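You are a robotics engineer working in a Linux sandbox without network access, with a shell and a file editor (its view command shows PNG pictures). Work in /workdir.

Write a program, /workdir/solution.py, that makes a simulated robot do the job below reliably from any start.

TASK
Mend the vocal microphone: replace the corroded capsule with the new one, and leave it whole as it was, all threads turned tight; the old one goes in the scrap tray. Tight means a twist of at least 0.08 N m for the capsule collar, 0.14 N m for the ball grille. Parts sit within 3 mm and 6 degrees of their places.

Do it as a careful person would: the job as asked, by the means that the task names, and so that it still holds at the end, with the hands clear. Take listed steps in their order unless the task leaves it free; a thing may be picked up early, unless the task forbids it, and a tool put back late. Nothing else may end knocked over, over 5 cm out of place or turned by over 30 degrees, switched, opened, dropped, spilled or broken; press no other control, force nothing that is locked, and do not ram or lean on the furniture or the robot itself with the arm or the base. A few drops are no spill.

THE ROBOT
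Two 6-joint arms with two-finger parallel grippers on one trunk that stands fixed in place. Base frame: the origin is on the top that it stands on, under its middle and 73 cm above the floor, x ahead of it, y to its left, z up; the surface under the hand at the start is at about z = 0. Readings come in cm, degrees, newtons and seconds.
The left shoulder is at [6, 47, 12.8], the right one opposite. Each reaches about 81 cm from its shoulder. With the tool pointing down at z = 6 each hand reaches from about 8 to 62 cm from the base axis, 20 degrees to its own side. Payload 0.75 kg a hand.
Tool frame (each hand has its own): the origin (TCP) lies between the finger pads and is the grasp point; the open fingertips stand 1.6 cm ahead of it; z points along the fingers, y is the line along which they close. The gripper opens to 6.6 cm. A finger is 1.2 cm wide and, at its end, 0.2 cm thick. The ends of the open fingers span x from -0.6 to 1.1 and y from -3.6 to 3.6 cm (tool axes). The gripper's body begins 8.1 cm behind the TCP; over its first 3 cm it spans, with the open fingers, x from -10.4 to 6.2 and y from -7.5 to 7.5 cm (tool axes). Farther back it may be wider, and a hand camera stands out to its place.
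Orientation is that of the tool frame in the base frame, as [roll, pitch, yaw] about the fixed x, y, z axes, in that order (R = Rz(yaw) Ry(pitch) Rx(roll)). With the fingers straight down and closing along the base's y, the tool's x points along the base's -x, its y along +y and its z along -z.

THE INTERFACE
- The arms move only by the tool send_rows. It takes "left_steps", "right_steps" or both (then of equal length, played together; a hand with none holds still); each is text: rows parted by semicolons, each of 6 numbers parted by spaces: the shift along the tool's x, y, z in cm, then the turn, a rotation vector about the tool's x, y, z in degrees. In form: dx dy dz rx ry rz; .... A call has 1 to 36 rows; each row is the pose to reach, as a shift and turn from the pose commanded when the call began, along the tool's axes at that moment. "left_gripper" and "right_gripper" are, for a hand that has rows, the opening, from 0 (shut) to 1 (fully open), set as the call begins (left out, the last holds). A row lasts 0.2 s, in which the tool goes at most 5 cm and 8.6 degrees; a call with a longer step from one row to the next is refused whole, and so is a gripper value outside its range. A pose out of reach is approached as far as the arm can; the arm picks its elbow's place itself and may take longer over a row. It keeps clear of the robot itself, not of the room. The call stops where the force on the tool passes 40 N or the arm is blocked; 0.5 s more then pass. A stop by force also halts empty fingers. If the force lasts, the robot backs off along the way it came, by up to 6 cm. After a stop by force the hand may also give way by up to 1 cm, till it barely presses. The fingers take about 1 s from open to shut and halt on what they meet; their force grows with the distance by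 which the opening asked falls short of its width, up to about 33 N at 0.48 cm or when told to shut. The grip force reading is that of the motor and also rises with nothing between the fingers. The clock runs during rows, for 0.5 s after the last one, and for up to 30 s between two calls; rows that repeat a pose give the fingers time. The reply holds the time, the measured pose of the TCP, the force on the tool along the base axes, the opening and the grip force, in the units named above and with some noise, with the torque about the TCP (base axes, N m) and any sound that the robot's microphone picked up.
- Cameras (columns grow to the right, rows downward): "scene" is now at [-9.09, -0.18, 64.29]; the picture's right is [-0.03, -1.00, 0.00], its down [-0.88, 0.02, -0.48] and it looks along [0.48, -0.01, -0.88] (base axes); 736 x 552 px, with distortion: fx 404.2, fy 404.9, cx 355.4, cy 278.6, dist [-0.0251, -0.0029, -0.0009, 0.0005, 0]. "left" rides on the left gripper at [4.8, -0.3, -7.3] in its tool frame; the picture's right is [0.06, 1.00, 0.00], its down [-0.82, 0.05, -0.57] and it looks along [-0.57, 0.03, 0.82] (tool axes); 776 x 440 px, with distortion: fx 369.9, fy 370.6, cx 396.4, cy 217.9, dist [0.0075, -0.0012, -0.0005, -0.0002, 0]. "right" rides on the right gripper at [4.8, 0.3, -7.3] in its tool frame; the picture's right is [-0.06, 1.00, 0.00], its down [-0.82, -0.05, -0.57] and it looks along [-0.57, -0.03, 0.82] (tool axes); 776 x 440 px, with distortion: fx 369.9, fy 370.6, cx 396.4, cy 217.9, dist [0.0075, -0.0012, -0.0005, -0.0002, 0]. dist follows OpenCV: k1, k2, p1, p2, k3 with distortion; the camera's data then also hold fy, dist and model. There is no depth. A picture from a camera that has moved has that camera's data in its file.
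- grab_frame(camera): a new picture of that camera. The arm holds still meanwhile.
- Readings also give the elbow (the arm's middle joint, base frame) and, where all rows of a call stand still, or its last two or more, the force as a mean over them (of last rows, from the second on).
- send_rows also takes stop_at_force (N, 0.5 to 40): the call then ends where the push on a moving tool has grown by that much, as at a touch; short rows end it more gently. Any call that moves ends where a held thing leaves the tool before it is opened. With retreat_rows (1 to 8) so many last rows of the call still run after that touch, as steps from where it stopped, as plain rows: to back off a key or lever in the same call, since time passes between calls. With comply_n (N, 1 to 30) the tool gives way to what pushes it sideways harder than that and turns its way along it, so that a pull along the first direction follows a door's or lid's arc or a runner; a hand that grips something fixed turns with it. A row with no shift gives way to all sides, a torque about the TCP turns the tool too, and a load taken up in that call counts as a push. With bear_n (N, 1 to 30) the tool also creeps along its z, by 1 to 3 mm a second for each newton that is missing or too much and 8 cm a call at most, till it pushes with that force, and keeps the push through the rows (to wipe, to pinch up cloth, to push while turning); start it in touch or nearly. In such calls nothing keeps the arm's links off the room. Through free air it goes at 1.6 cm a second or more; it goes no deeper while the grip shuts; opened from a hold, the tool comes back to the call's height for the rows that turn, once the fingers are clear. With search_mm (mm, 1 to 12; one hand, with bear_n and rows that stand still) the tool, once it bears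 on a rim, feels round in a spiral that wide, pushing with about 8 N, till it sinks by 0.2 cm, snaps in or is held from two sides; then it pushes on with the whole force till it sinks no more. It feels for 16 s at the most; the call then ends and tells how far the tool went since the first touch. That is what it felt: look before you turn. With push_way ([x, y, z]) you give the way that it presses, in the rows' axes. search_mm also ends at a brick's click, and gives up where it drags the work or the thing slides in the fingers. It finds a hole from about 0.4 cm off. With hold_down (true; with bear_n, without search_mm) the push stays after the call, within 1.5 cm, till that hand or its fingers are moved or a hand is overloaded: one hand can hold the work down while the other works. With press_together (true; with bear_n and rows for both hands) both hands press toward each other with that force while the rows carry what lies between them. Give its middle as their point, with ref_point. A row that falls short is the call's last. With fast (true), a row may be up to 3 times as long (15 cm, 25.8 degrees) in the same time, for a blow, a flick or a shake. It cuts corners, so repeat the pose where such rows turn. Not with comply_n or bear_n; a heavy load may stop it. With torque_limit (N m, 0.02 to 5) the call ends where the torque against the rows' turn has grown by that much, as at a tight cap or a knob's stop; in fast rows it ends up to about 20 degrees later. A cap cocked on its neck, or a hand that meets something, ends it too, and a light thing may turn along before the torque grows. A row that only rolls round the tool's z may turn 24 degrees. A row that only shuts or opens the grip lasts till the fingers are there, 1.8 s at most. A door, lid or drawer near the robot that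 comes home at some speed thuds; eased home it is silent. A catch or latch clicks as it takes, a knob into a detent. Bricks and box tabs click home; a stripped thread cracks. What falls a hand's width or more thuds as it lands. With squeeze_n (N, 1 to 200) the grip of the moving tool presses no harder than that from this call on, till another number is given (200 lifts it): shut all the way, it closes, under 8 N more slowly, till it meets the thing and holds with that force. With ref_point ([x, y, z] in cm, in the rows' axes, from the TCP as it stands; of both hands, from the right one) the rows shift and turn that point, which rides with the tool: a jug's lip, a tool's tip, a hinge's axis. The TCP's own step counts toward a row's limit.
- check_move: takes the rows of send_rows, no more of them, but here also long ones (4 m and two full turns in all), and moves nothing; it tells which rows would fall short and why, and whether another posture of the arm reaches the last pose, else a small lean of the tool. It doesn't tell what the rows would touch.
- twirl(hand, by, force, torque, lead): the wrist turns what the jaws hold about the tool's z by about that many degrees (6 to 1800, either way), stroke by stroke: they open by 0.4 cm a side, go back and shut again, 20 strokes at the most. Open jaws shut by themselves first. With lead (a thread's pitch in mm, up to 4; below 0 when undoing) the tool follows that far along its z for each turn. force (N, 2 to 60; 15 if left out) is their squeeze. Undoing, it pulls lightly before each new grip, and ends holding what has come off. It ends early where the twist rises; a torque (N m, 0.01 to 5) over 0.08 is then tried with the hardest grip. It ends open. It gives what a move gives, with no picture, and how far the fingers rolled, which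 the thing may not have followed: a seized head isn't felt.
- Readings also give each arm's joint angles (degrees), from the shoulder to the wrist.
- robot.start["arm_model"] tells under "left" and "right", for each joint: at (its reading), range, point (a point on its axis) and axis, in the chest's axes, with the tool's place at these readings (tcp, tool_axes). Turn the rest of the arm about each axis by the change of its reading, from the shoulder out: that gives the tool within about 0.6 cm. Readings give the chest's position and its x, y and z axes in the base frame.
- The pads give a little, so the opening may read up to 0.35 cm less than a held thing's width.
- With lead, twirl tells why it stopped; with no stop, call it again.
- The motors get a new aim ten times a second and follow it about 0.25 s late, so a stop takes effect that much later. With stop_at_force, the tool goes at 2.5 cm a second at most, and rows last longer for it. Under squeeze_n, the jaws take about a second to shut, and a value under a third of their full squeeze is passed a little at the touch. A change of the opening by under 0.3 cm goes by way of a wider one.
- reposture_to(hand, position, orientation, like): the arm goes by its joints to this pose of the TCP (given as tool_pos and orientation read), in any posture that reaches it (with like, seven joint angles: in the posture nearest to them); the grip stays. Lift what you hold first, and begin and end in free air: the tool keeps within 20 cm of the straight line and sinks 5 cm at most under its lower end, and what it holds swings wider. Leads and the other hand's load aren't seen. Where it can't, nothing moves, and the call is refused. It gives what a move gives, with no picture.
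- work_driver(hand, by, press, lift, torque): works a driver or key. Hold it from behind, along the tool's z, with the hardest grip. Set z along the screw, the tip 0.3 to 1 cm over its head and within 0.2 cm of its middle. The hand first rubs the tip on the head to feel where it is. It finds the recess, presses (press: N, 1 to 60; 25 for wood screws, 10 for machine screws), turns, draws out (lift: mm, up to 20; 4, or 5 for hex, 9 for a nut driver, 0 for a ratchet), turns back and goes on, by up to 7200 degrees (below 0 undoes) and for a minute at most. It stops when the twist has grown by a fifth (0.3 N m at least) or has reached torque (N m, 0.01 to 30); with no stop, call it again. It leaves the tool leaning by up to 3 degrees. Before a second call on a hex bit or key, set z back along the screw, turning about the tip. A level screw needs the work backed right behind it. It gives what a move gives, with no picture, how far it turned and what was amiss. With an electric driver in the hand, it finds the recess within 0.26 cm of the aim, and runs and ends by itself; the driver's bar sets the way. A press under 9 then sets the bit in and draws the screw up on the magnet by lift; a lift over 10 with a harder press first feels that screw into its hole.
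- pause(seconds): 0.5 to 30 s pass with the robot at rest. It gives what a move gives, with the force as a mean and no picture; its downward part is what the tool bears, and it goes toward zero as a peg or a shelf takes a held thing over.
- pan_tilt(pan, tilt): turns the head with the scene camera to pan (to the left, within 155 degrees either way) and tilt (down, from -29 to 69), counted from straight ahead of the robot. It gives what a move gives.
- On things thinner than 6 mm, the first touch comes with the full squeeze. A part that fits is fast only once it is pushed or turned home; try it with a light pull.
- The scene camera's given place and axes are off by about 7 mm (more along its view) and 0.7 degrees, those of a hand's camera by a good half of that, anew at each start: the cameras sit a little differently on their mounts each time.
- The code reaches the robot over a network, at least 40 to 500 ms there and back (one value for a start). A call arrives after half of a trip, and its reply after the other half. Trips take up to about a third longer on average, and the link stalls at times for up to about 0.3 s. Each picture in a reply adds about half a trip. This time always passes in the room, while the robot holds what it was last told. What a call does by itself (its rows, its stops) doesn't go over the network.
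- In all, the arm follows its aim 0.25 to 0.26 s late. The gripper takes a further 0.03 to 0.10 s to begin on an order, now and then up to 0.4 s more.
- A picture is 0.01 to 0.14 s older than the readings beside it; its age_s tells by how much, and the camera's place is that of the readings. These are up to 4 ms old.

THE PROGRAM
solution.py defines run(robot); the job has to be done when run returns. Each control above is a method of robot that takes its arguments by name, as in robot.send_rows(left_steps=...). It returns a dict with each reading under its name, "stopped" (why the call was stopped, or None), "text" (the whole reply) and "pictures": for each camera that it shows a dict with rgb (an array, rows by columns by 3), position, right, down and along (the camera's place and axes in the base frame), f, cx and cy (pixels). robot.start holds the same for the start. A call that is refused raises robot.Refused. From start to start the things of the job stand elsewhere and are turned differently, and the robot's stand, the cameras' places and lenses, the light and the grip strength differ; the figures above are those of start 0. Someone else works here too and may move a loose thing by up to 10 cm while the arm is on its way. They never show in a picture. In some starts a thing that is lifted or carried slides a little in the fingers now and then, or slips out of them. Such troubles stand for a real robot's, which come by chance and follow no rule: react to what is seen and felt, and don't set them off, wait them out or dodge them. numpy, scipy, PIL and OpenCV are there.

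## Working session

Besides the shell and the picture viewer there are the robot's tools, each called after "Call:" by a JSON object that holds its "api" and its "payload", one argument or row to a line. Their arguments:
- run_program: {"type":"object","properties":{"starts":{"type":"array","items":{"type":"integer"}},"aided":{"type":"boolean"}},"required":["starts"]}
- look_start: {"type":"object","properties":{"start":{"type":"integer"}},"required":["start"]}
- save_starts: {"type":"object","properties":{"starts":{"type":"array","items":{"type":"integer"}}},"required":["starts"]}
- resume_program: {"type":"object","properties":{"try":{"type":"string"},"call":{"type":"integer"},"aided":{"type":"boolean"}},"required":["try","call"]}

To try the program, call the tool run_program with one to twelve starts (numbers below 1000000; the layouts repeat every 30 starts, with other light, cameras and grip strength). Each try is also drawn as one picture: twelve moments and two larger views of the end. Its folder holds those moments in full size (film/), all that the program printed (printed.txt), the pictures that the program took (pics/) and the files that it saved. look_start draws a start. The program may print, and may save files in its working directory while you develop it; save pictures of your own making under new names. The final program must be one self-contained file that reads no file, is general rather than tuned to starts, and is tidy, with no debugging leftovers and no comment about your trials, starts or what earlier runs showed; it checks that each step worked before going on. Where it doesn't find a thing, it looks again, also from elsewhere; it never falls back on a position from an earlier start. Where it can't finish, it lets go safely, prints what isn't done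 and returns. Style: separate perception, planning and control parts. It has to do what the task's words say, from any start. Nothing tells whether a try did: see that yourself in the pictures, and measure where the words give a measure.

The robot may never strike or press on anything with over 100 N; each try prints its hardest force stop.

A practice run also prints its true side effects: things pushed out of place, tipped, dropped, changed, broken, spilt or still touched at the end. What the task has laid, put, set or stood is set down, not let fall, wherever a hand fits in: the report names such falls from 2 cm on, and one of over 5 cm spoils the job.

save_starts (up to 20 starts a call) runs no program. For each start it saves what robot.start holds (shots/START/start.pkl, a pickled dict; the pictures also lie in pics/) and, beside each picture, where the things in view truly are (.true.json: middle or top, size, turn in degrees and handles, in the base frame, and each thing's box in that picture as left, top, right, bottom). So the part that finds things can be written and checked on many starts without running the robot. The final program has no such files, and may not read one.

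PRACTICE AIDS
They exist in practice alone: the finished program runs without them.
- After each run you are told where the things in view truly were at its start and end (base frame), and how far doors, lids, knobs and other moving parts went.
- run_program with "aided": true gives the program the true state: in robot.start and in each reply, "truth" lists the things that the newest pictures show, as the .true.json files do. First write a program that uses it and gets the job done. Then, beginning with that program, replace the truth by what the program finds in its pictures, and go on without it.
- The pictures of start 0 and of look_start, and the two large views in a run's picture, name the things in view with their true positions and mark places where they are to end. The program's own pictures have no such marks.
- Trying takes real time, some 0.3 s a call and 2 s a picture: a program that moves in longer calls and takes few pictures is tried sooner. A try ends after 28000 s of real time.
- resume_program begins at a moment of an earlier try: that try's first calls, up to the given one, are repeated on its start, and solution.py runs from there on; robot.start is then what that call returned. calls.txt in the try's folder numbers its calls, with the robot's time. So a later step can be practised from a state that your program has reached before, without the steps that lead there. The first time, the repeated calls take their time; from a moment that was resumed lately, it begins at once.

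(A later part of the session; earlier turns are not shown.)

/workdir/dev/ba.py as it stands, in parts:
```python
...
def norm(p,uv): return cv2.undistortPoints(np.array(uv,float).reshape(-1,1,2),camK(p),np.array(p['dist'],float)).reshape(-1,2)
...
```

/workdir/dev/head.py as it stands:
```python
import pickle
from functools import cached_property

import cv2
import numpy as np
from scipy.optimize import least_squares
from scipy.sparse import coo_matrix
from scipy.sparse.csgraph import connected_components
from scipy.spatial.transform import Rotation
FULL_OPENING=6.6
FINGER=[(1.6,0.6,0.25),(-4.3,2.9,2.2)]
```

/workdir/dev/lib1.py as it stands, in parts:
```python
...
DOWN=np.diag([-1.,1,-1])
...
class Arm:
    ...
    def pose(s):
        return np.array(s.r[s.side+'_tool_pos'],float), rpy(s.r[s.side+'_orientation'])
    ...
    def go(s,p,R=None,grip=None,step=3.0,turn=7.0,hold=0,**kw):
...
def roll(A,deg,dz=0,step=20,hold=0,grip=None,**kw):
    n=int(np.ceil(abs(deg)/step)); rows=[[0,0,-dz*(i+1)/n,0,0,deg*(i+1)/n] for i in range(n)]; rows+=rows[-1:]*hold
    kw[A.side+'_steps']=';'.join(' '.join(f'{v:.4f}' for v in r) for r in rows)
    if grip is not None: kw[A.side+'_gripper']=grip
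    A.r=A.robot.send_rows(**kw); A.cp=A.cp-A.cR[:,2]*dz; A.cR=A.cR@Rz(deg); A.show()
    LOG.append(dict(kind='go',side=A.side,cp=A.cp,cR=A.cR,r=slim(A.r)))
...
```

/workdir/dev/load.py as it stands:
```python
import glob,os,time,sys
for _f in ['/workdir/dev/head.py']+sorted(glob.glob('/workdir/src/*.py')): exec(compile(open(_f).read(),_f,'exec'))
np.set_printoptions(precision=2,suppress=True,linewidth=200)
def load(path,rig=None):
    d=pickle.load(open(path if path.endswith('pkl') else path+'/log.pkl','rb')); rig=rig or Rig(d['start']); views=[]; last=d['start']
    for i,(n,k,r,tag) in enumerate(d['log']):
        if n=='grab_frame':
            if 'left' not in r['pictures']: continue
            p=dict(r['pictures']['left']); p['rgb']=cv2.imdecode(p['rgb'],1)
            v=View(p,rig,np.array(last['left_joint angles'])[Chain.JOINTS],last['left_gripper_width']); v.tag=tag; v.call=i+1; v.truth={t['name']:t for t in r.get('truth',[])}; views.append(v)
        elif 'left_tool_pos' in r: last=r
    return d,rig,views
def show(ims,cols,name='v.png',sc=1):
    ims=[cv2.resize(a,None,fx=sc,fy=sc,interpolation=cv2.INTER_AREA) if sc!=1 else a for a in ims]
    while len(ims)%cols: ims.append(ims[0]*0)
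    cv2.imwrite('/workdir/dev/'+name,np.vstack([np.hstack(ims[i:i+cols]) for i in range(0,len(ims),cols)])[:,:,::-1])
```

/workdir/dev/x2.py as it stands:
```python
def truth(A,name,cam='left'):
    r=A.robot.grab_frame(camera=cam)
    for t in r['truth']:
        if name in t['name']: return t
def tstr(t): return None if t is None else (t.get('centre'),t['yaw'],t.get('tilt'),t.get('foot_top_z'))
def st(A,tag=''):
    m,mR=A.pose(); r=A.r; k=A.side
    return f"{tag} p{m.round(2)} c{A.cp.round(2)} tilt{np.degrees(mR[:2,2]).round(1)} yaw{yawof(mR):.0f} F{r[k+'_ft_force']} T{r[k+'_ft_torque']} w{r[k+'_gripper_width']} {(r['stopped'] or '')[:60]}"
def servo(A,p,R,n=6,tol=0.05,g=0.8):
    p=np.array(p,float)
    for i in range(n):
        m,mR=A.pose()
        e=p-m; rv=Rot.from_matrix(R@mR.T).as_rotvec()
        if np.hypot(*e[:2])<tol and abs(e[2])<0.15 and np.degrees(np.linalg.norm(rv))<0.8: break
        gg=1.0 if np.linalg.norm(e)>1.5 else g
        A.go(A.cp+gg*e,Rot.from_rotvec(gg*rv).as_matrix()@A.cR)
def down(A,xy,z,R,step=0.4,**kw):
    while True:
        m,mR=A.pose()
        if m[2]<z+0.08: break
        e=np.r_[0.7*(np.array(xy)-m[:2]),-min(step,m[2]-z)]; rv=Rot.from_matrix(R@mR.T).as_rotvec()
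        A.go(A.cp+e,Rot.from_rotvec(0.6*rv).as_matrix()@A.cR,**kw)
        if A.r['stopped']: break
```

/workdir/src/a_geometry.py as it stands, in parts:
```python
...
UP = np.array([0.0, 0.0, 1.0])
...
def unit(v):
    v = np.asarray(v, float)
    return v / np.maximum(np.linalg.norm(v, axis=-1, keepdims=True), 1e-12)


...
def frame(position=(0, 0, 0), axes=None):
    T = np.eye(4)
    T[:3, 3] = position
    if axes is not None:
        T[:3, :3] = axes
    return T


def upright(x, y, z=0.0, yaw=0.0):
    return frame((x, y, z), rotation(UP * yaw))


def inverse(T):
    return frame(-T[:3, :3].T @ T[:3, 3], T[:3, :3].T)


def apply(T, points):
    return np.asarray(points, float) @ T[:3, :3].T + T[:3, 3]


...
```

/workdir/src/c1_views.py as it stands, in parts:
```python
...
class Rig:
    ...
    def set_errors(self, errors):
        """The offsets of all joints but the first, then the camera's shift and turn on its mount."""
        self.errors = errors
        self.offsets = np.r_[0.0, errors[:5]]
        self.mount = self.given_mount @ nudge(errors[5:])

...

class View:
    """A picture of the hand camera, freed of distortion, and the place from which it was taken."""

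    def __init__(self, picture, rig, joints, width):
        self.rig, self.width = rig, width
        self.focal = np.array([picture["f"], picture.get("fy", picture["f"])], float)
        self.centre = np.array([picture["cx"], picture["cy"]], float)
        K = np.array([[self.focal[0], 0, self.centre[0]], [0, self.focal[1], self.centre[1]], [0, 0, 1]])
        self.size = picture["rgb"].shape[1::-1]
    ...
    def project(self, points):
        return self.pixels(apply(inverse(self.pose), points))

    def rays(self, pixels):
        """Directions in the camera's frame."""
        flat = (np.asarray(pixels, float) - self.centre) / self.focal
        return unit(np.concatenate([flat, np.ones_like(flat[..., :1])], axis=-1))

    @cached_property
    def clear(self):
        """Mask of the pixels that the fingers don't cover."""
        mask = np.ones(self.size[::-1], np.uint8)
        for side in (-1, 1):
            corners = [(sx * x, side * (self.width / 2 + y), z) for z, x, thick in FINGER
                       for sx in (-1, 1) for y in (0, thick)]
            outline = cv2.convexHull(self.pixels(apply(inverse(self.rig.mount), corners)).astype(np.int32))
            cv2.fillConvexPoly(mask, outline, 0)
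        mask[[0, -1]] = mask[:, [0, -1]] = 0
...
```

View /workdir/dev/v.png

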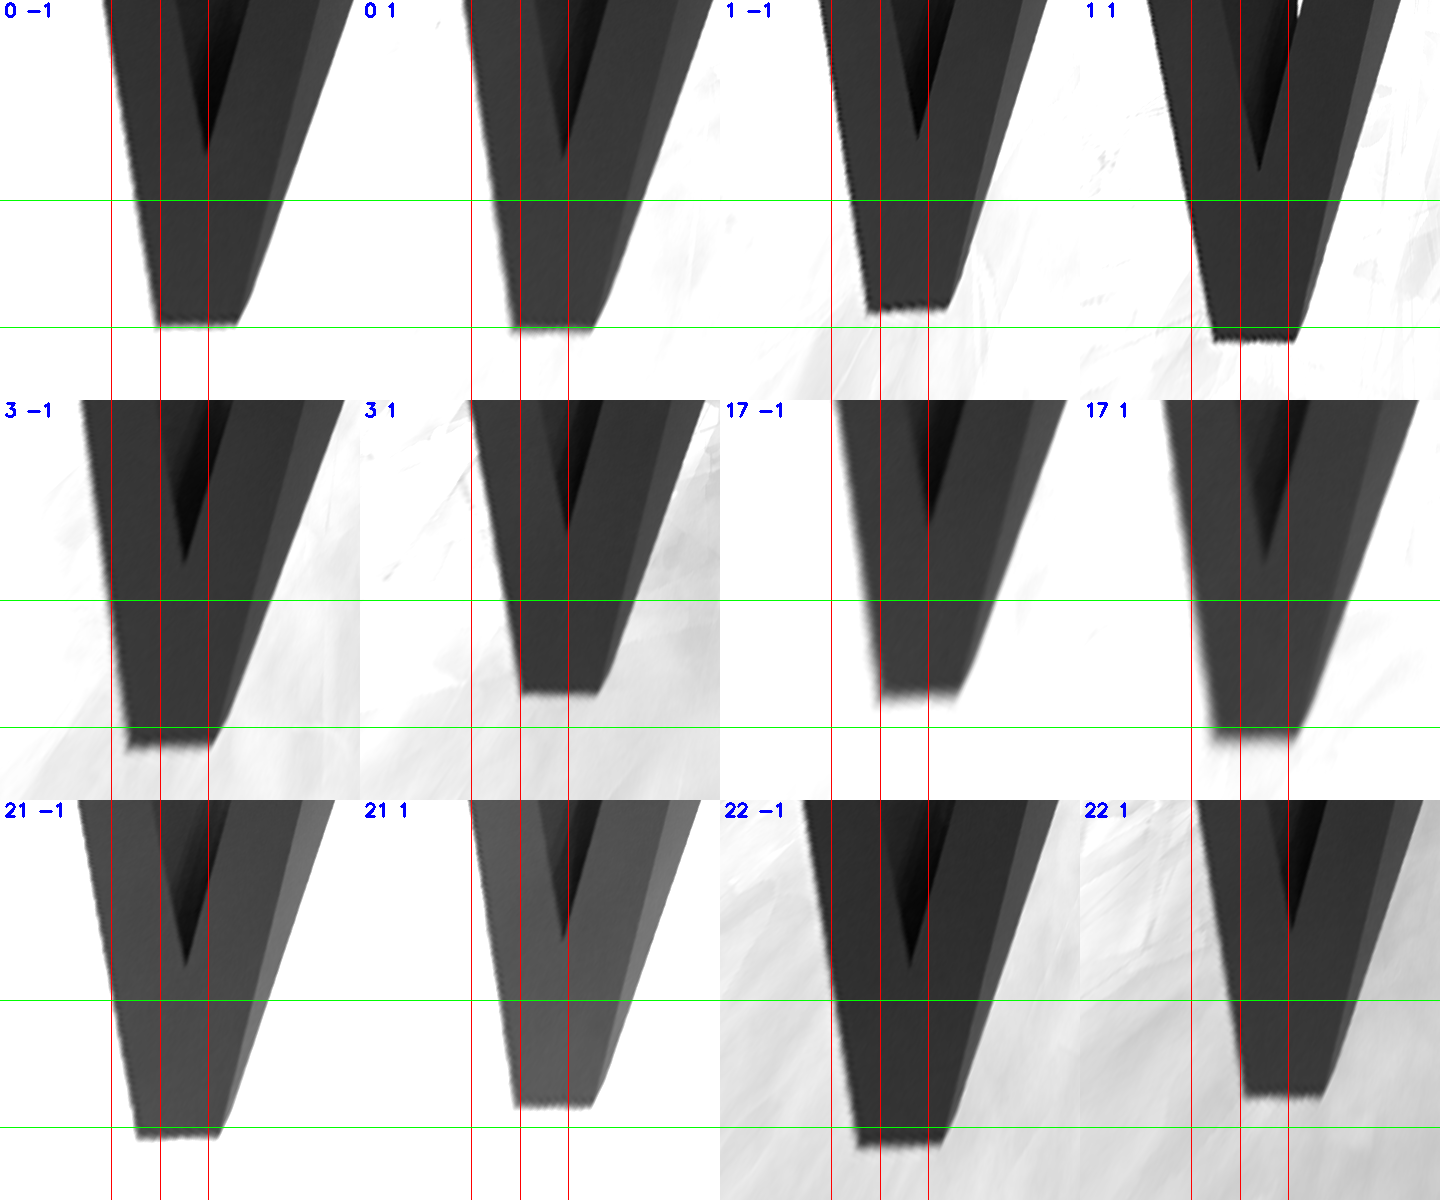

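```bash
cd /workdir && cat dev/lib1.py dev/x2.py > solution.py && cat >> solution.py <<'E'
def run(robot):
    A=Arm.__new__(Arm); A.robot=robot; A.side='left'; A.quiet=True
    A.r=robot.pause(seconds=0.5); A.cp=np.array([19.83,10.0,16.12]); A.cR=DOWN
    A.go(A.cp,grip=0.55,hold=2)
    for dx in np.arange(-1.4,1.7,0.2):
        P=np.array([20.0+dx,10.12,14.8])
        servo(A,P,DOWN,n=3,tol=0.08); x0=A.pose()[0][0]
        A.go(A.cp,grip=0,squeeze_n=5,hold=6); p=A.pose()[0]
        print('axis at tool x %.2f -> %.2f z %.2f w %.2f'%(x0-20,p[0]-20,p[2],A.r['left_gripper_width']))
        A.go(A.cp,grip=0.55,hold=2)
E
```

```text
(no output)
```

Call:
{"api": "resume_program", "payload": {
  "try": "011_start8",
  "call": 215
}}

```text
start 8: the program ran to its end; ended at 505 s after 72 calls; force stops 0; side effects: none; picture: runs/025_start8/film.png
truly, at the start (base frame, cm): new capsule middle [16.3, 17.1, 2.0], turned 74.0 degrees; ball grille middle [19.8, 10.0, 15.1], turned -90.0 degrees; scrap tray top [12.6, -1.2, 0.4], turned -65.0 degrees; diffuser leaflet middle [56.7, -42.0, 13.3], turned -90.0 degrees; diffuser frame middle [27.3, -42.0, 1.6], turned -90.0 degrees; extra long block middle [40.8, -25.5, 5.3], turned -91.0 degrees; medium block middle [24.8, -58.5, 2.8], turned -99.0 degrees; microphone leaflet middle [42.6, 9.9, 13.3], turned -90.0 degrees; short block middle [32.8, -25.5, 1.5], turned -91.0 degrees; long block middle [24.8, -25.5, 4.0], turned -83.0 degrees; capsule stand middle [16.8, 23.0, 1.3], turned -90.0 degrees; extra long block middle [32.8, -17.5, 5.3], turned -85.0 degrees; short block middle [40.8, -17.5, 1.5], turned -94.0 degrees; long block middle [24.8, -17.5, 4.0], turned -94.0 degrees; short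 block middle [16.8, -25.5, 1.5], turned -83.0 degrees
truly, at the end (base frame, cm): pop filter middle [25.4, 29.4, 1.5], turned -117.0 degrees; new capsule middle [16.3, 17.1, 2.0], turned 74.0 degrees; capsule collar middle [18.9, 31.8, 0.7], turned -18.0 degrees; ball grille middle [26.7, 23.9, 2.9], turned -81.0 degrees; corroded capsule middle [11.1, 28.7, 2.0], turned -120.0 degrees; scrap tray top [12.6, -1.2, 0.4], turned -65.0 degrees; scrap tray middle [12.6, -1.2, 1.4], turned -65.0 degrees; long block middle [24.8, -17.5, 4.0], turned -94.0 degrees; medium block middle [16.8, -17.5, 2.8], turned -88.0 degrees; capsule stand middle [16.8, 23.0, 1.3], turned -90.0 degrees; extra long block middle [32.8, -17.5, 5.3], turned -85.0 degrees; microphone leaflet middle [42.6, 9.9, 13.3], turned -90.0 degrees; long block middle [24.8, -25.5, 4.0], turned -83.0 degrees; short block middle [16.8, -25.5, 1.5], turned -83.0 degrees; short block middle [40.8, -17.5, 1.5], turned -94.0 degrees; extra long block middle [40.8, -25.5, 5.3], turned -91.0 degrees
axis at tool x -1.43 -> -1.47 z 14.83 w 0.00
axis at tool x -1.19 -> -1.26 z 14.94 w 0.91
axis at tool x -0.86 -> -0.92 z 14.86 w 1.76
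axis at tool x -0.84 -> -0.73 z 14.73 w 1.94
axis at tool x -0.58 -> -0.57 z 14.83 w 2.04
axis at tool x -0.45 -> -0.43 z 14.79 w 2.13
axis at tool x -0.21 -> -0.12 z 14.74 w 2.18
axis at tool x -0.01 -> 0.00 z 14.81 w 2.19
axis at tool x 0.24 -> 0.25 z 14.82 w 2.20
axis at tool x 0.33 -> 0.34 z 14.80 w 2.20
axis at tool x 0.67 -> 0.66 z 14.80 w 2.18
axis at tool x 0.80 -> 0.75 z 14.72 w 2.21
axis at tool x 0.99 -> 0.99 z 14.81 w 2.19
axis at tool x 1.17 -> 1.16 z 14.80 w 2.08
axis at tool x 1.48 -> 1.49 z 14.79 w 1.90
axis at tool x 1.69 -> 2.05 z 14.76 w 0.00
```

```bash
cd /workdir
ls runs/00[789]_start8/pics/*right.png runs/010_start8/pics/*right.png | tr '\n' ' ' | sed 's#runs/##g; s#_start8/pics##g'; python3 - <<'E'
import cv2,numpy as np,glob
fs=[sorted(glob.glob('runs/007_start8/pics/*right.png'))[-1],sorted(glob.glob('runs/008_start8/pics/*right.png'))[-1],sorted(glob.glob('runs/009_start8/pics/*right.png'))[-1],sorted(glob.glob('runs/010_start8/pics/*right.png'))[-1],'runs/011_start8/pics/185_right.png','runs/011_start8/pics/220_right.png']
ims=[cv2.resize(cv2.rotate(cv2.imread(f),cv2.ROTATE_180)[20:420,263:513],None,fx=2.4,fy=2.4,interpolation=cv2.INTER_CUBIC) for f in fs]
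cv2.imwrite('dev/v.png',np.vstack([np.hstack(ims[:3]),np.hstack(ims[3:])])[:,:,:]); print(fs)
E
```

```text
007/000_right.png 007/004_right.png 007/013_right.png 007/019_right.png 007/023_right.png 007/027_right.png 007/031_right.png 007/035_right.png 008/037_right.png 008/046_right.png 008/054_right.png 008/057_right.png 008/060_right.png 009/048_right.png 009/050_right.png 009/052_right.png 009/056_right.png 009/073_right.png 009/079_right.png 010/090_right.png 010/099_right.png 010/103_right.png 010/118_right.png 010/135_right.png 010/143_right.png 010/151_right.png 010/159_right.png 010/166_right.png 010/174_right.png 010/182_right.png 010/189_right.png 010/197_right.png 010/204_right.png 010/212_right.png 010/220_right.png 010/225_right.png 010/240_right.png 010/256_right.png 010/271_right.png ['runs/007_start8/pics/035_right.png', 'runs/008_start8/pics/060_right.png', 'runs/009_start8/pics/079_right.png', 'runs/010_start8/pics/271_right.png', 'runs/011_start8/pics/185_right.png', 'runs/011_start8/pics/220_right.png']
```

View /workdir/dev/v.png

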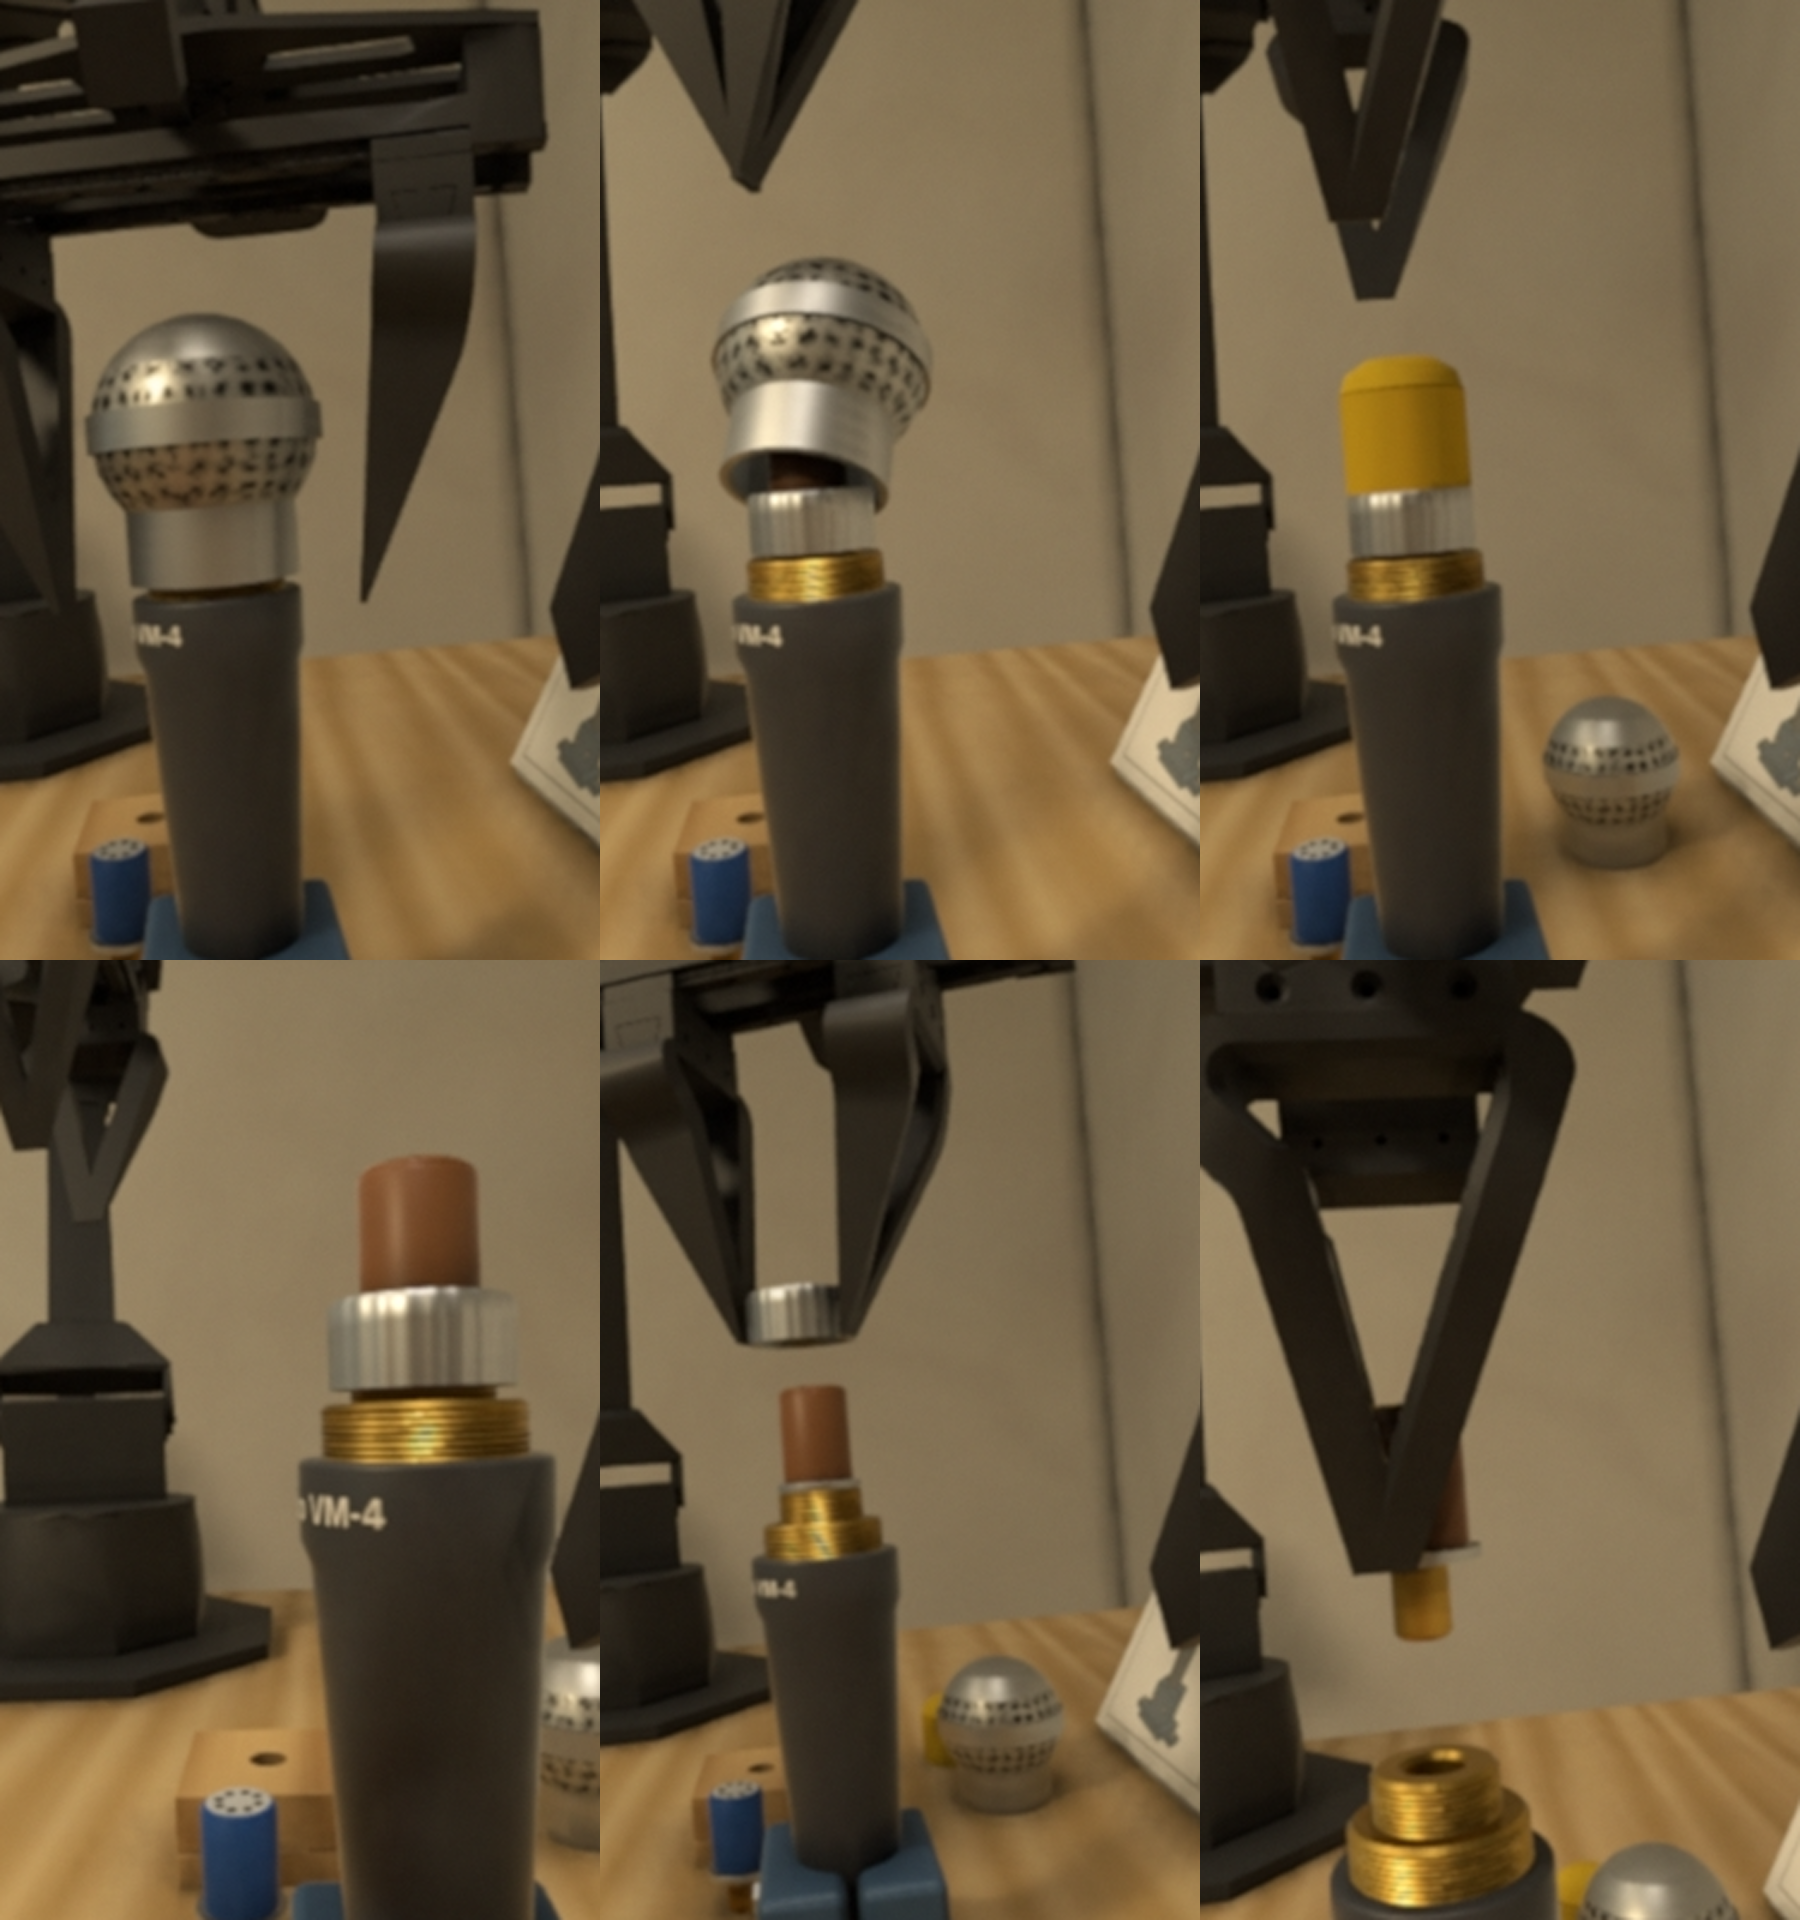

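```bash
cd /workdir && cat > src/b_parts.py <<'E'
# ======================================================================
# The shapes of the microphone and of the hand (cm)
# ======================================================================

class Lathe:
    """A solid of revolution about z. Its outline runs outward at the foot and inward at the top;
    each corner is (radius, height, whether it shows as a line)."""

    CELL = 0.02

    def __init__(self, *outline):
        self.corners = np.array(outline, float)[:, :2]
        self.lines = np.array(outline, float)[:, 2] > 0
        self.radius, self.height = self.corners.max(0)
        self.sides = np.roll(self.corners, -1, axis=0) - self.corners
        self.normals = unit(self.sides[:, ::-1] * [1, -1])
        raster = np.zeros((int(self.height / self.CELL) + 6, int(self.radius / self.CELL) + 6), np.uint8)
        cv2.fillPoly(raster, [np.round(self.corners / self.CELL + [0, 2]).astype(np.int32)], 1)
        self.raster = cv2.erode(raster, np.ones((5, 5), np.uint8)) > 0

    def contains(self, points):
        rows = np.clip(points[..., 2] / self.CELL + 2.5, 0, len(self.raster) - 1).astype(int)
        columns = np.minimum(np.hypot(points[..., 0], points[..., 1]) / self.CELL + 0.5, self.raster.shape[1] - 1)
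        return self.raster[rows, columns.astype(int)]

    def hides(self, points, eye):
        depths = np.arange(0.1, np.hypot(2 * self.radius, self.height) + 3, 0.1)
        return self.contains(points[:, None] + unit(eye - points)[:, None] * depths[:, None]).any(1)

    def edges(self, eye, spacing):
        """Points, and directions, of the lines and contours that an eye sees."""
        reach, bearing = np.hypot(*eye[:2]) + 1e-9, np.arctan2(eye[1], eye[0])
        points, ways = [], []
        for i, (r, z) in enumerate(self.corners):
            count = int(2 * np.pi * r / spacing)
            turn = np.linspace(0, 2 * np.pi, count, endpoint=False)
            facing = [nr * (reach * np.cos(turn - bearing) - r) + nz * (eye[2] - z) > 0
                      for nr, nz in self.normals[[i - 1, i]]]
            turn = turn[facing[0] | facing[1] if self.lines[i] else facing[0] ^ facing[1]]
            points.append(np.c_[r * np.cos(turn), r * np.sin(turn), np.full(len(turn), z)])
            ways.append(np.c_[-np.sin(turn), np.cos(turn), 0 * turn])
            (nr, nz), (dr, dz) = self.normals[i], self.sides[i]
            if abs(nr * r + nz * (z - eye[2])) < nr * reach:
                count = int(round(np.hypot(dr, dz) / spacing))
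                along = (np.arange(count)[:, None] + 0.5) / max(count, 1)
                for turn in bearing + np.array([-1, 1]) * np.arccos((nr * r + nz * (z - eye[2])) / (nr * reach)):
                    way = np.array([dr * np.cos(turn), dr * np.sin(turn), dz])
                    points.append([r * np.cos(turn), r * np.sin(turn), z] + along * way)
                    ways.append(np.tile(unit(way), (count, 1)))
        points, ways = np.concatenate(points), np.concatenate(ways)
        seen = ~self.hides(points, eye)
        return points[seen], ways[seen]


def arc(radius, height, first, last):
    """Corners along a sphere, between two latitudes."""
    angles = np.radians(np.linspace(first, last, int(abs(last - first) / 8) + 2))
    return [(radius * np.cos(a), height + radius * np.sin(a), 0) for a in angles]


def handle_shape(r1=1.4, r2=1.75, r3=1.9, r4=1.55, r5=1.1, z1=10.6, z2=11.0, z4=13.0, z5=13.8, r6=0.7):
    return Lathe((0, 4.6, 0), (r1, 4.6, 0), (r2, z1, 0), (r3, z2, 0), (r3, 12.12, 0), (r3 - .08, 12.2, 0), (r4, 12.2, 1), (r4, z4, 1),
               (r5, z4, 0), (r5, z5, 1), (r6, z5, 1), (0.5, 13.5, 0), (0.5, 12.4, 0), (0, 12.4, 0))


def capsule_shape(r1=0.45, r2=1.08, z2=1.5, r3=0.9, z3=3.85, r4=0.8, z4=3.95):
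    return Lathe((0, 0, 0), (r1, 0, 1), (r1, 1.3, 0), (r2, 1.3, 1), (r2, z2, 0), (r3, z2, 1), (r3, z3, 0),
                (r4, z4, 1), (0, z4, 0))


def collar_shape(r1=1.15, r2=1.4, z2=1.3, r3=1.0, z3=0.85):
    return Lathe((r1, 0, 1), (r2, 0, 1), (r2, z2, 1), (r3, z2, 1), (r3, z3, 1), (r1, z3, 0))


def filter_shape(r1=1.05, r2=1.4, z2=2.3, r3=1.25, z3=2.7, r4=0.95, z4=2.9):
    return Lathe((r1, 0, 1), (r2, 0, 1), (r2, z2, 1), (r3, z3, 0), (r4, z4, 0), (0, z4, 0), (0, 2.2, 0), (r1, 2.2, 0))


def grille_shape(r1=1.85, R=2.5, zc=3.35, r2=2.6, z1=3.0, z2=3.7):
    return Lathe((1.6, 0, 1), (r1, 0, 1), *arc(R, zc, -np.degrees(np.arccos(r1 / R)), -9), (r2, z1, 1), (r2, z2, 1), *arc(R, zc, 9, 90),
               (0, 5.4, 0), (1.6, 4.8, 0))


HANDLE, CAPSULE, COLLAR, FILTER, GRILLE = handle_shape(), capsule_shape(), collar_shape(), filter_shape(), grille_shape()
E
cat > src/c2_fit.py <<'E'
# ======================================================================
# Perception: fitting shapes to edges
# ======================================================================

class Outline:
    """The edges that a shape at a pose would show in a view, as points in the shape's frame."""

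    def __init__(self, view, shape, pose, others=(), step=3.0):
        self.view = view
        eye = view.pose[:3, 3]
        local_eye = apply(inverse(pose), eye)
        distance = np.linalg.norm(local_eye - UP * shape.height * 0.7)
        points, ways = shape.edges(local_eye, step * distance / view.focal[0])
        world = apply(pose, points)
        pixels = view.project(world)
        between_fingers = np.abs(apply(inverse(view.tool), world)[:, 1]) < view.width / 2 + 0.1
        seen = (sample(view.clear, pixels) > 0.5) | (between_fingers & view.shows(pixels, 6))
        seen &= apply(inverse(view.pose), world)[:, 2] > 1
        for other, place in others:
            seen &= ~other.hides(apply(inverse(place), world), apply(inverse(place), eye))
        self.points, self.ways, self.pixels = points[seen], ways[seen], pixels[seen]
        along = unit(view.project(apply(pose, self.points + 0.01 * self.ways)) - self.pixels)
        self.normals = along[:, ::-1] * [1, -1]

    def scores(self, poses):
        """For many poses at once: how well the picture's edges run along the outline."""
        local = inverse(self.view.pose) @ poses
        pixels, ahead = (self.view.pixels(points @ local[:, :3, :3].transpose(0, 2, 1) + local[:, None, :3, 3])
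                         for points in (self.points, self.points + 0.01 * self.ways))
        along = unit(ahead - pixels)
        grain = sample(self.view.grain, pixels)
        return (grain[..., 0] * (along[..., 1] ** 2 - along[..., 0] ** 2)
                - grain[..., 1] * 2 * along[..., 0] * along[..., 1]).sum(1)

    def snap(self, window):
        """Moves each point's pixel to the best edge across it; tells the share that lay on an edge."""
        offsets = np.arange(-window - 0.5, window + 0.6, 0.5)
        normals = self.normals[:, None]
        xx, xy, yy = np.moveaxis(sample(self.view.slopes, self.pixels[:, None] + normals * offsets[:, None]), -1, 0)
        across = (xx - yy) * (normals[..., 0] ** 2 - normals[..., 1] ** 2) + 4 * xy * normals[..., 0] * normals[..., 1]
        strength = np.sqrt(np.maximum(across, 0))
        left, middle, right = strength[:, :-2], strength[:, 1:-1], strength[:, 2:]
        peaks = (middle > left) & (middle >= right) & (across[:, 1:-1] > 0.6 * (xx + yy)[:, 1:-1])
        merit = peaks * middle / (middle + 2) * np.exp(-(offsets[1:-1] / window) ** 2)
        at = np.arange(len(merit)), merit.argmax(1)
        shift = offsets[1:-1][at[1]] + 0.25 * (right - left)[at] / np.maximum((2 * middle - left - right)[at], 1e-6)
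        self.weights = peaks[at] * middle[at] ** 2 / (middle[at] ** 2 + 1)
        shift = np.where(self.weights > 0, shift, 0)
        self.targets = self.pixels + self.normals * shift[:, None]
        return self.weights * np.exp(-(shift / 1.3) ** 2)

    def misses(self, pose):
        return self.weights * ((self.view.project(apply(pose, self.points)) - self.targets) * self.normals).sum(1)


def robust(misses):
    return np.sign(misses) * np.sqrt(np.log1p(misses ** 2))


def search_pose(shape, pose, views, spread, others=(), count=3):
    """The few best poses within spread (shifts and turns in the shape's frame, about its middle)."""
    outlines = [Outline(view, shape, pose, others, step=6.0) for view in views]
    total = max(sum(len(outline.points) for outline in outlines), 1)
    chance = np.random.default_rng(0)
    steps, scale = chance.uniform(-1, 1, (2500, 6)), 0.15
    for _ in range(4):
        poses = stepped(shape, pose, steps * spread)
        scores = sum(outline.scores(poses) for outline in outlines if len(outline.points)) / total
        order = np.argsort(0.05 * (steps ** 2).mean(1) - scores)
        best = steps[order[:40]]
        steps = np.r_[best, np.repeat(best, 25, axis=0) + chance.normal(0, scale, (1000, 6))]
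        scale *= 0.55
    found = []
    for i in order[:40]:
        if all(np.abs(poses[i] - other).max() > 0.12 for other in found):
            found.append(poses[i])
    return found[:count]


def stepped(shape, pose, steps):
    """Poses that follow from steps of a shape about its middle."""
    steps = np.atleast_2d(steps)
    moves = np.tile(np.eye(4), (len(steps), 1, 1))
    moves[:, :3, :3] = Rotation.from_rotvec(steps[:, 3:], degrees=True).as_matrix()
    middle = UP * shape.height / 2
    moves[:, :3, 3] = steps[:, :3] + middle - moves[:, :3, :3] @ middle
    return pose @ moves


def refine_pose(shape, pose, views, spread, others=(), windows=(4, 3, 2, 1.5)):
    """The pose that fits the edges best, and the share of its outline that the pictures bear out."""
    free, steps = np.flatnonzero(spread), np.zeros(6)
    spread = np.array(spread, float)

    def placed(values):
        steps[free] = values * spread[free]
        return stepped(shape, pose, steps)[0]

    def residuals(values):
        here = placed(values)
        return np.r_[robust(np.concatenate([outline.misses(here) for outline in outlines]) / 0.7), 4 * values]

    values = np.zeros(len(free))
    for window in (*windows, None):
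        outlines = [Outline(view, shape, placed(values), others) for view in views]
        outlines = [outline for outline in outlines if len(outline.points) > 5]
        if not outlines:
            return pose, 0.0
        support = np.concatenate([outline.snap(window or 2) for outline in outlines])
        if window:
            values = least_squares(residuals, values, max_nfev=8).x
    return placed(values), float(support.sum() / max(len(support), 40))


def fit_pose(shape, pose, views, spread, others=()):
    """Searches widely, then refines; returns the best pose and its support."""
    seeds = search_pose(shape, pose, views, np.array(spread, float), others)
    return max((refine_pose(shape, seed, views, spread, others) for seed in seeds), key=lambda fit: fit[1])
E
python3 - <<'E'
s=open('/workdir/src/c1_views.py').read()
a=s.index("    @cached_property\n    def clear"); b=s.index("    @cached_property\n    def features")
s=s[:a]+'''    def shows(self, pixels, margin=0):
        return ((pixels >= margin) & (pixels < np.array(self.size) - 1 - margin)).all(-1)

    @cached_property
    def clear(self):
        """1 where the fingers don't cover the picture."""
        mask = np.ones(self.size[::-1], np.uint8)
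        for side in (-1, 1):
            corners = [(x, side * (self.width / 2 + y), z) for z, back, front, thick in FINGER[:2]
                       for x in (back, front) for y in (0, thick)]
            pixels = self.pixels(apply(inverse(self.rig.mount), corners))
            pixels = np.r_[pixels, [(self.centre[0] + side * 3 * self.size[0], 2 * self.size[1])]]
            cv2.fillConvexPoly(mask, cv2.convexHull(pixels.astype(np.int32)), 0)
        mask[[0, -1]] = mask[:, [0, -1]] = 0
        return cv2.erode(mask, np.ones((11, 11), np.uint8)).astype(np.float32)

    @cached_property
    def slopes(self):
        """Products of the colour's slopes (xx, xy, yy), with 1 for the faintest edge that counts."""
        picture = cv2.GaussianBlur(self.rgb.astype(np.float32), (0, 0), 0.8)
        dx, dy = (cv2.Sobel(picture, cv2.CV_32F, i, 1 - i) / 8 for i in (1, 0))
        level = 0.025 * (cv2.GaussianBlur(picture.mean(2), (0, 0), 6) + 30)
        return np.dstack([(a * b).mean(2) / level ** 2 for a, b in ((dx, dx), (dx, dy), (dy, dy))])

    @cached_property
    def grain(self):
        """The edges' direction, as a doubled angle, smeared over a few pixels."""
        xx, xy, yy = np.moveaxis(self.slopes, -1, 0)
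        return cv2.GaussianBlur(np.dstack([xx - yy, 2 * xy]) / (xx + yy + 2)[..., None], (0, 0), 1.3)

'''+s[b:]
s=s.replace('''class View:''','''def sample(image, pixels):
    """Values of an image at pixels; 0 outside it."""
    if not pixels.size:
        return np.zeros(pixels.shape[:-1] + image.shape[2:])
    grid = np.clip(pixels, -9, 9999).astype(np.float32).reshape(len(pixels), -1, 2)
    return cv2.remap(image, grid, None, cv2.INTER_LINEAR).reshape(pixels.shape[:-1] + image.shape[2:])


class View:''')
open('/workdir/src/c1_views.py','w').write(s)
h=open('/workdir/dev/head.py').read().replace("FINGER=[(1.6,0.6,0.25),(-4.3,2.9,2.2)]","FINGER=[(1.6,-0.15,0.95,0.25),(-4.3,-1.2,2.7,2.2)]")
open('/workdir/dev/head.py','w').write(h)
E
cat >> dev/load.py <<'E'
def overlay(v,items,size=200,zoom=2,text='',centre=None):
    "items: (shape,pose[,others])"
    O=[Outline(v,*it) for it in items]; allp=np.concatenate([o.pixels for o in O])
    c=centre if centre is not None else (np.array(v.size)/2 if not len(allp) else (allp.min(0)+allp.max(0))/2)
    M=np.array([[zoom,0,zoom*(size/2-c[0])],[0,zoom,zoom*(size/2-c[1])]]); a=cv2.warpAffine(v.rgb,M,(int(size*zoom),)*2,flags=cv2.INTER_CUBIC)
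    for o in O:
        if not len(o.points): continue
        s=o.snap(2)
        for p,w in zip(o.pixels@M[:,:2].T+M[:,2],s): cv2.circle(a,tuple(int(x*8) for x in p),7,(0,255,0) if w>.4 else (255,0,255),-1,cv2.LINE_AA,3)
    cv2.putText(a,text,(4,16),0,.5,(0,255,255),1); return a
import json
def load_pic(path,rig,width,q=None):
    j=json.load(open(path.replace('.png','.json'))); j['rgb']=cv2.imread(path)[:,:,::-1].copy()
    return View(j,rig,np.array([69,10,80,0,90,60.]) if q is None else q,width)
E
cat > dev/t_mic.py <<'E'
from load import *
E=pickle.load(open('cal24.pkl','rb')); ims=[]
for s in [0,17,21]:
    d,rig,views=load(f'../runs/024_start{s}'); rig.set_errors(E[s]); T={k:t for v in views for k,t in v.truth.items()}
    x,y,_=T['ball grille']['centre']; t=time.time()
    g,sg=fit_pose(GRILLE,upright(x,y,12.2),views,[1.5,1.5,.5,0,0,0]); t=time.time()-t
    h,sh=refine_pose(HANDLE,upright(*g[:2,3]),views,[1,1,.5,2,2,0],[(GRILLE,g)])
    print(s,(x,y),g[:3,3],sg,apply(h,[0,0,12.2]),np.degrees(h[:2,2]),sh,t)
    for i in (3,6,12,14,15): ims.append(overlay(views[i],[(GRILLE,g),(HANDLE,h,[(GRILLE,g)])],260,1.4))
show(ims,5)
E
cat runs/023_start8/pics/$(ls runs/023_start8/pics | grep json | head -1); cd dev; python3 t_mic.py
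```

```text
{"position": [15.12, 9.96, 23.11], "right": [-0.0599, 0.9981, -0.0153], "down": [0.8133, 0.0577, 0.579], "along": [0.5789, 0.0222, -0.8152], "f": 369.9, "cx": 396.4, "cy": 217.9, "fy": 370.6, "dist": [0.0075, -0.0012, -0.0005, -0.0002, 0], "model": "radial", "age_s": 0.032}0 (19.8, 0.0) [20.26 -0.02 12.14] 0.6180265016330241 [20.25 -0.03 12.2 ] [-0.72 -0.31] 0.5415721169063596 3.117250680923462
17 (19.8, 10.0) [19.34 10.63 13.01] 0.4821136239700819 [19.27 10.63 12.76] [-0.72  1.58] 0.424405175858646 2.794433832168579
21 (19.8, 10.0) [19.98 10.06 12.2 ] 0.6069817140919957 [19.97 10.05 12.3 ] [ 0.13 -0.11] 0.5289972209787993 3.5271613597869873
```

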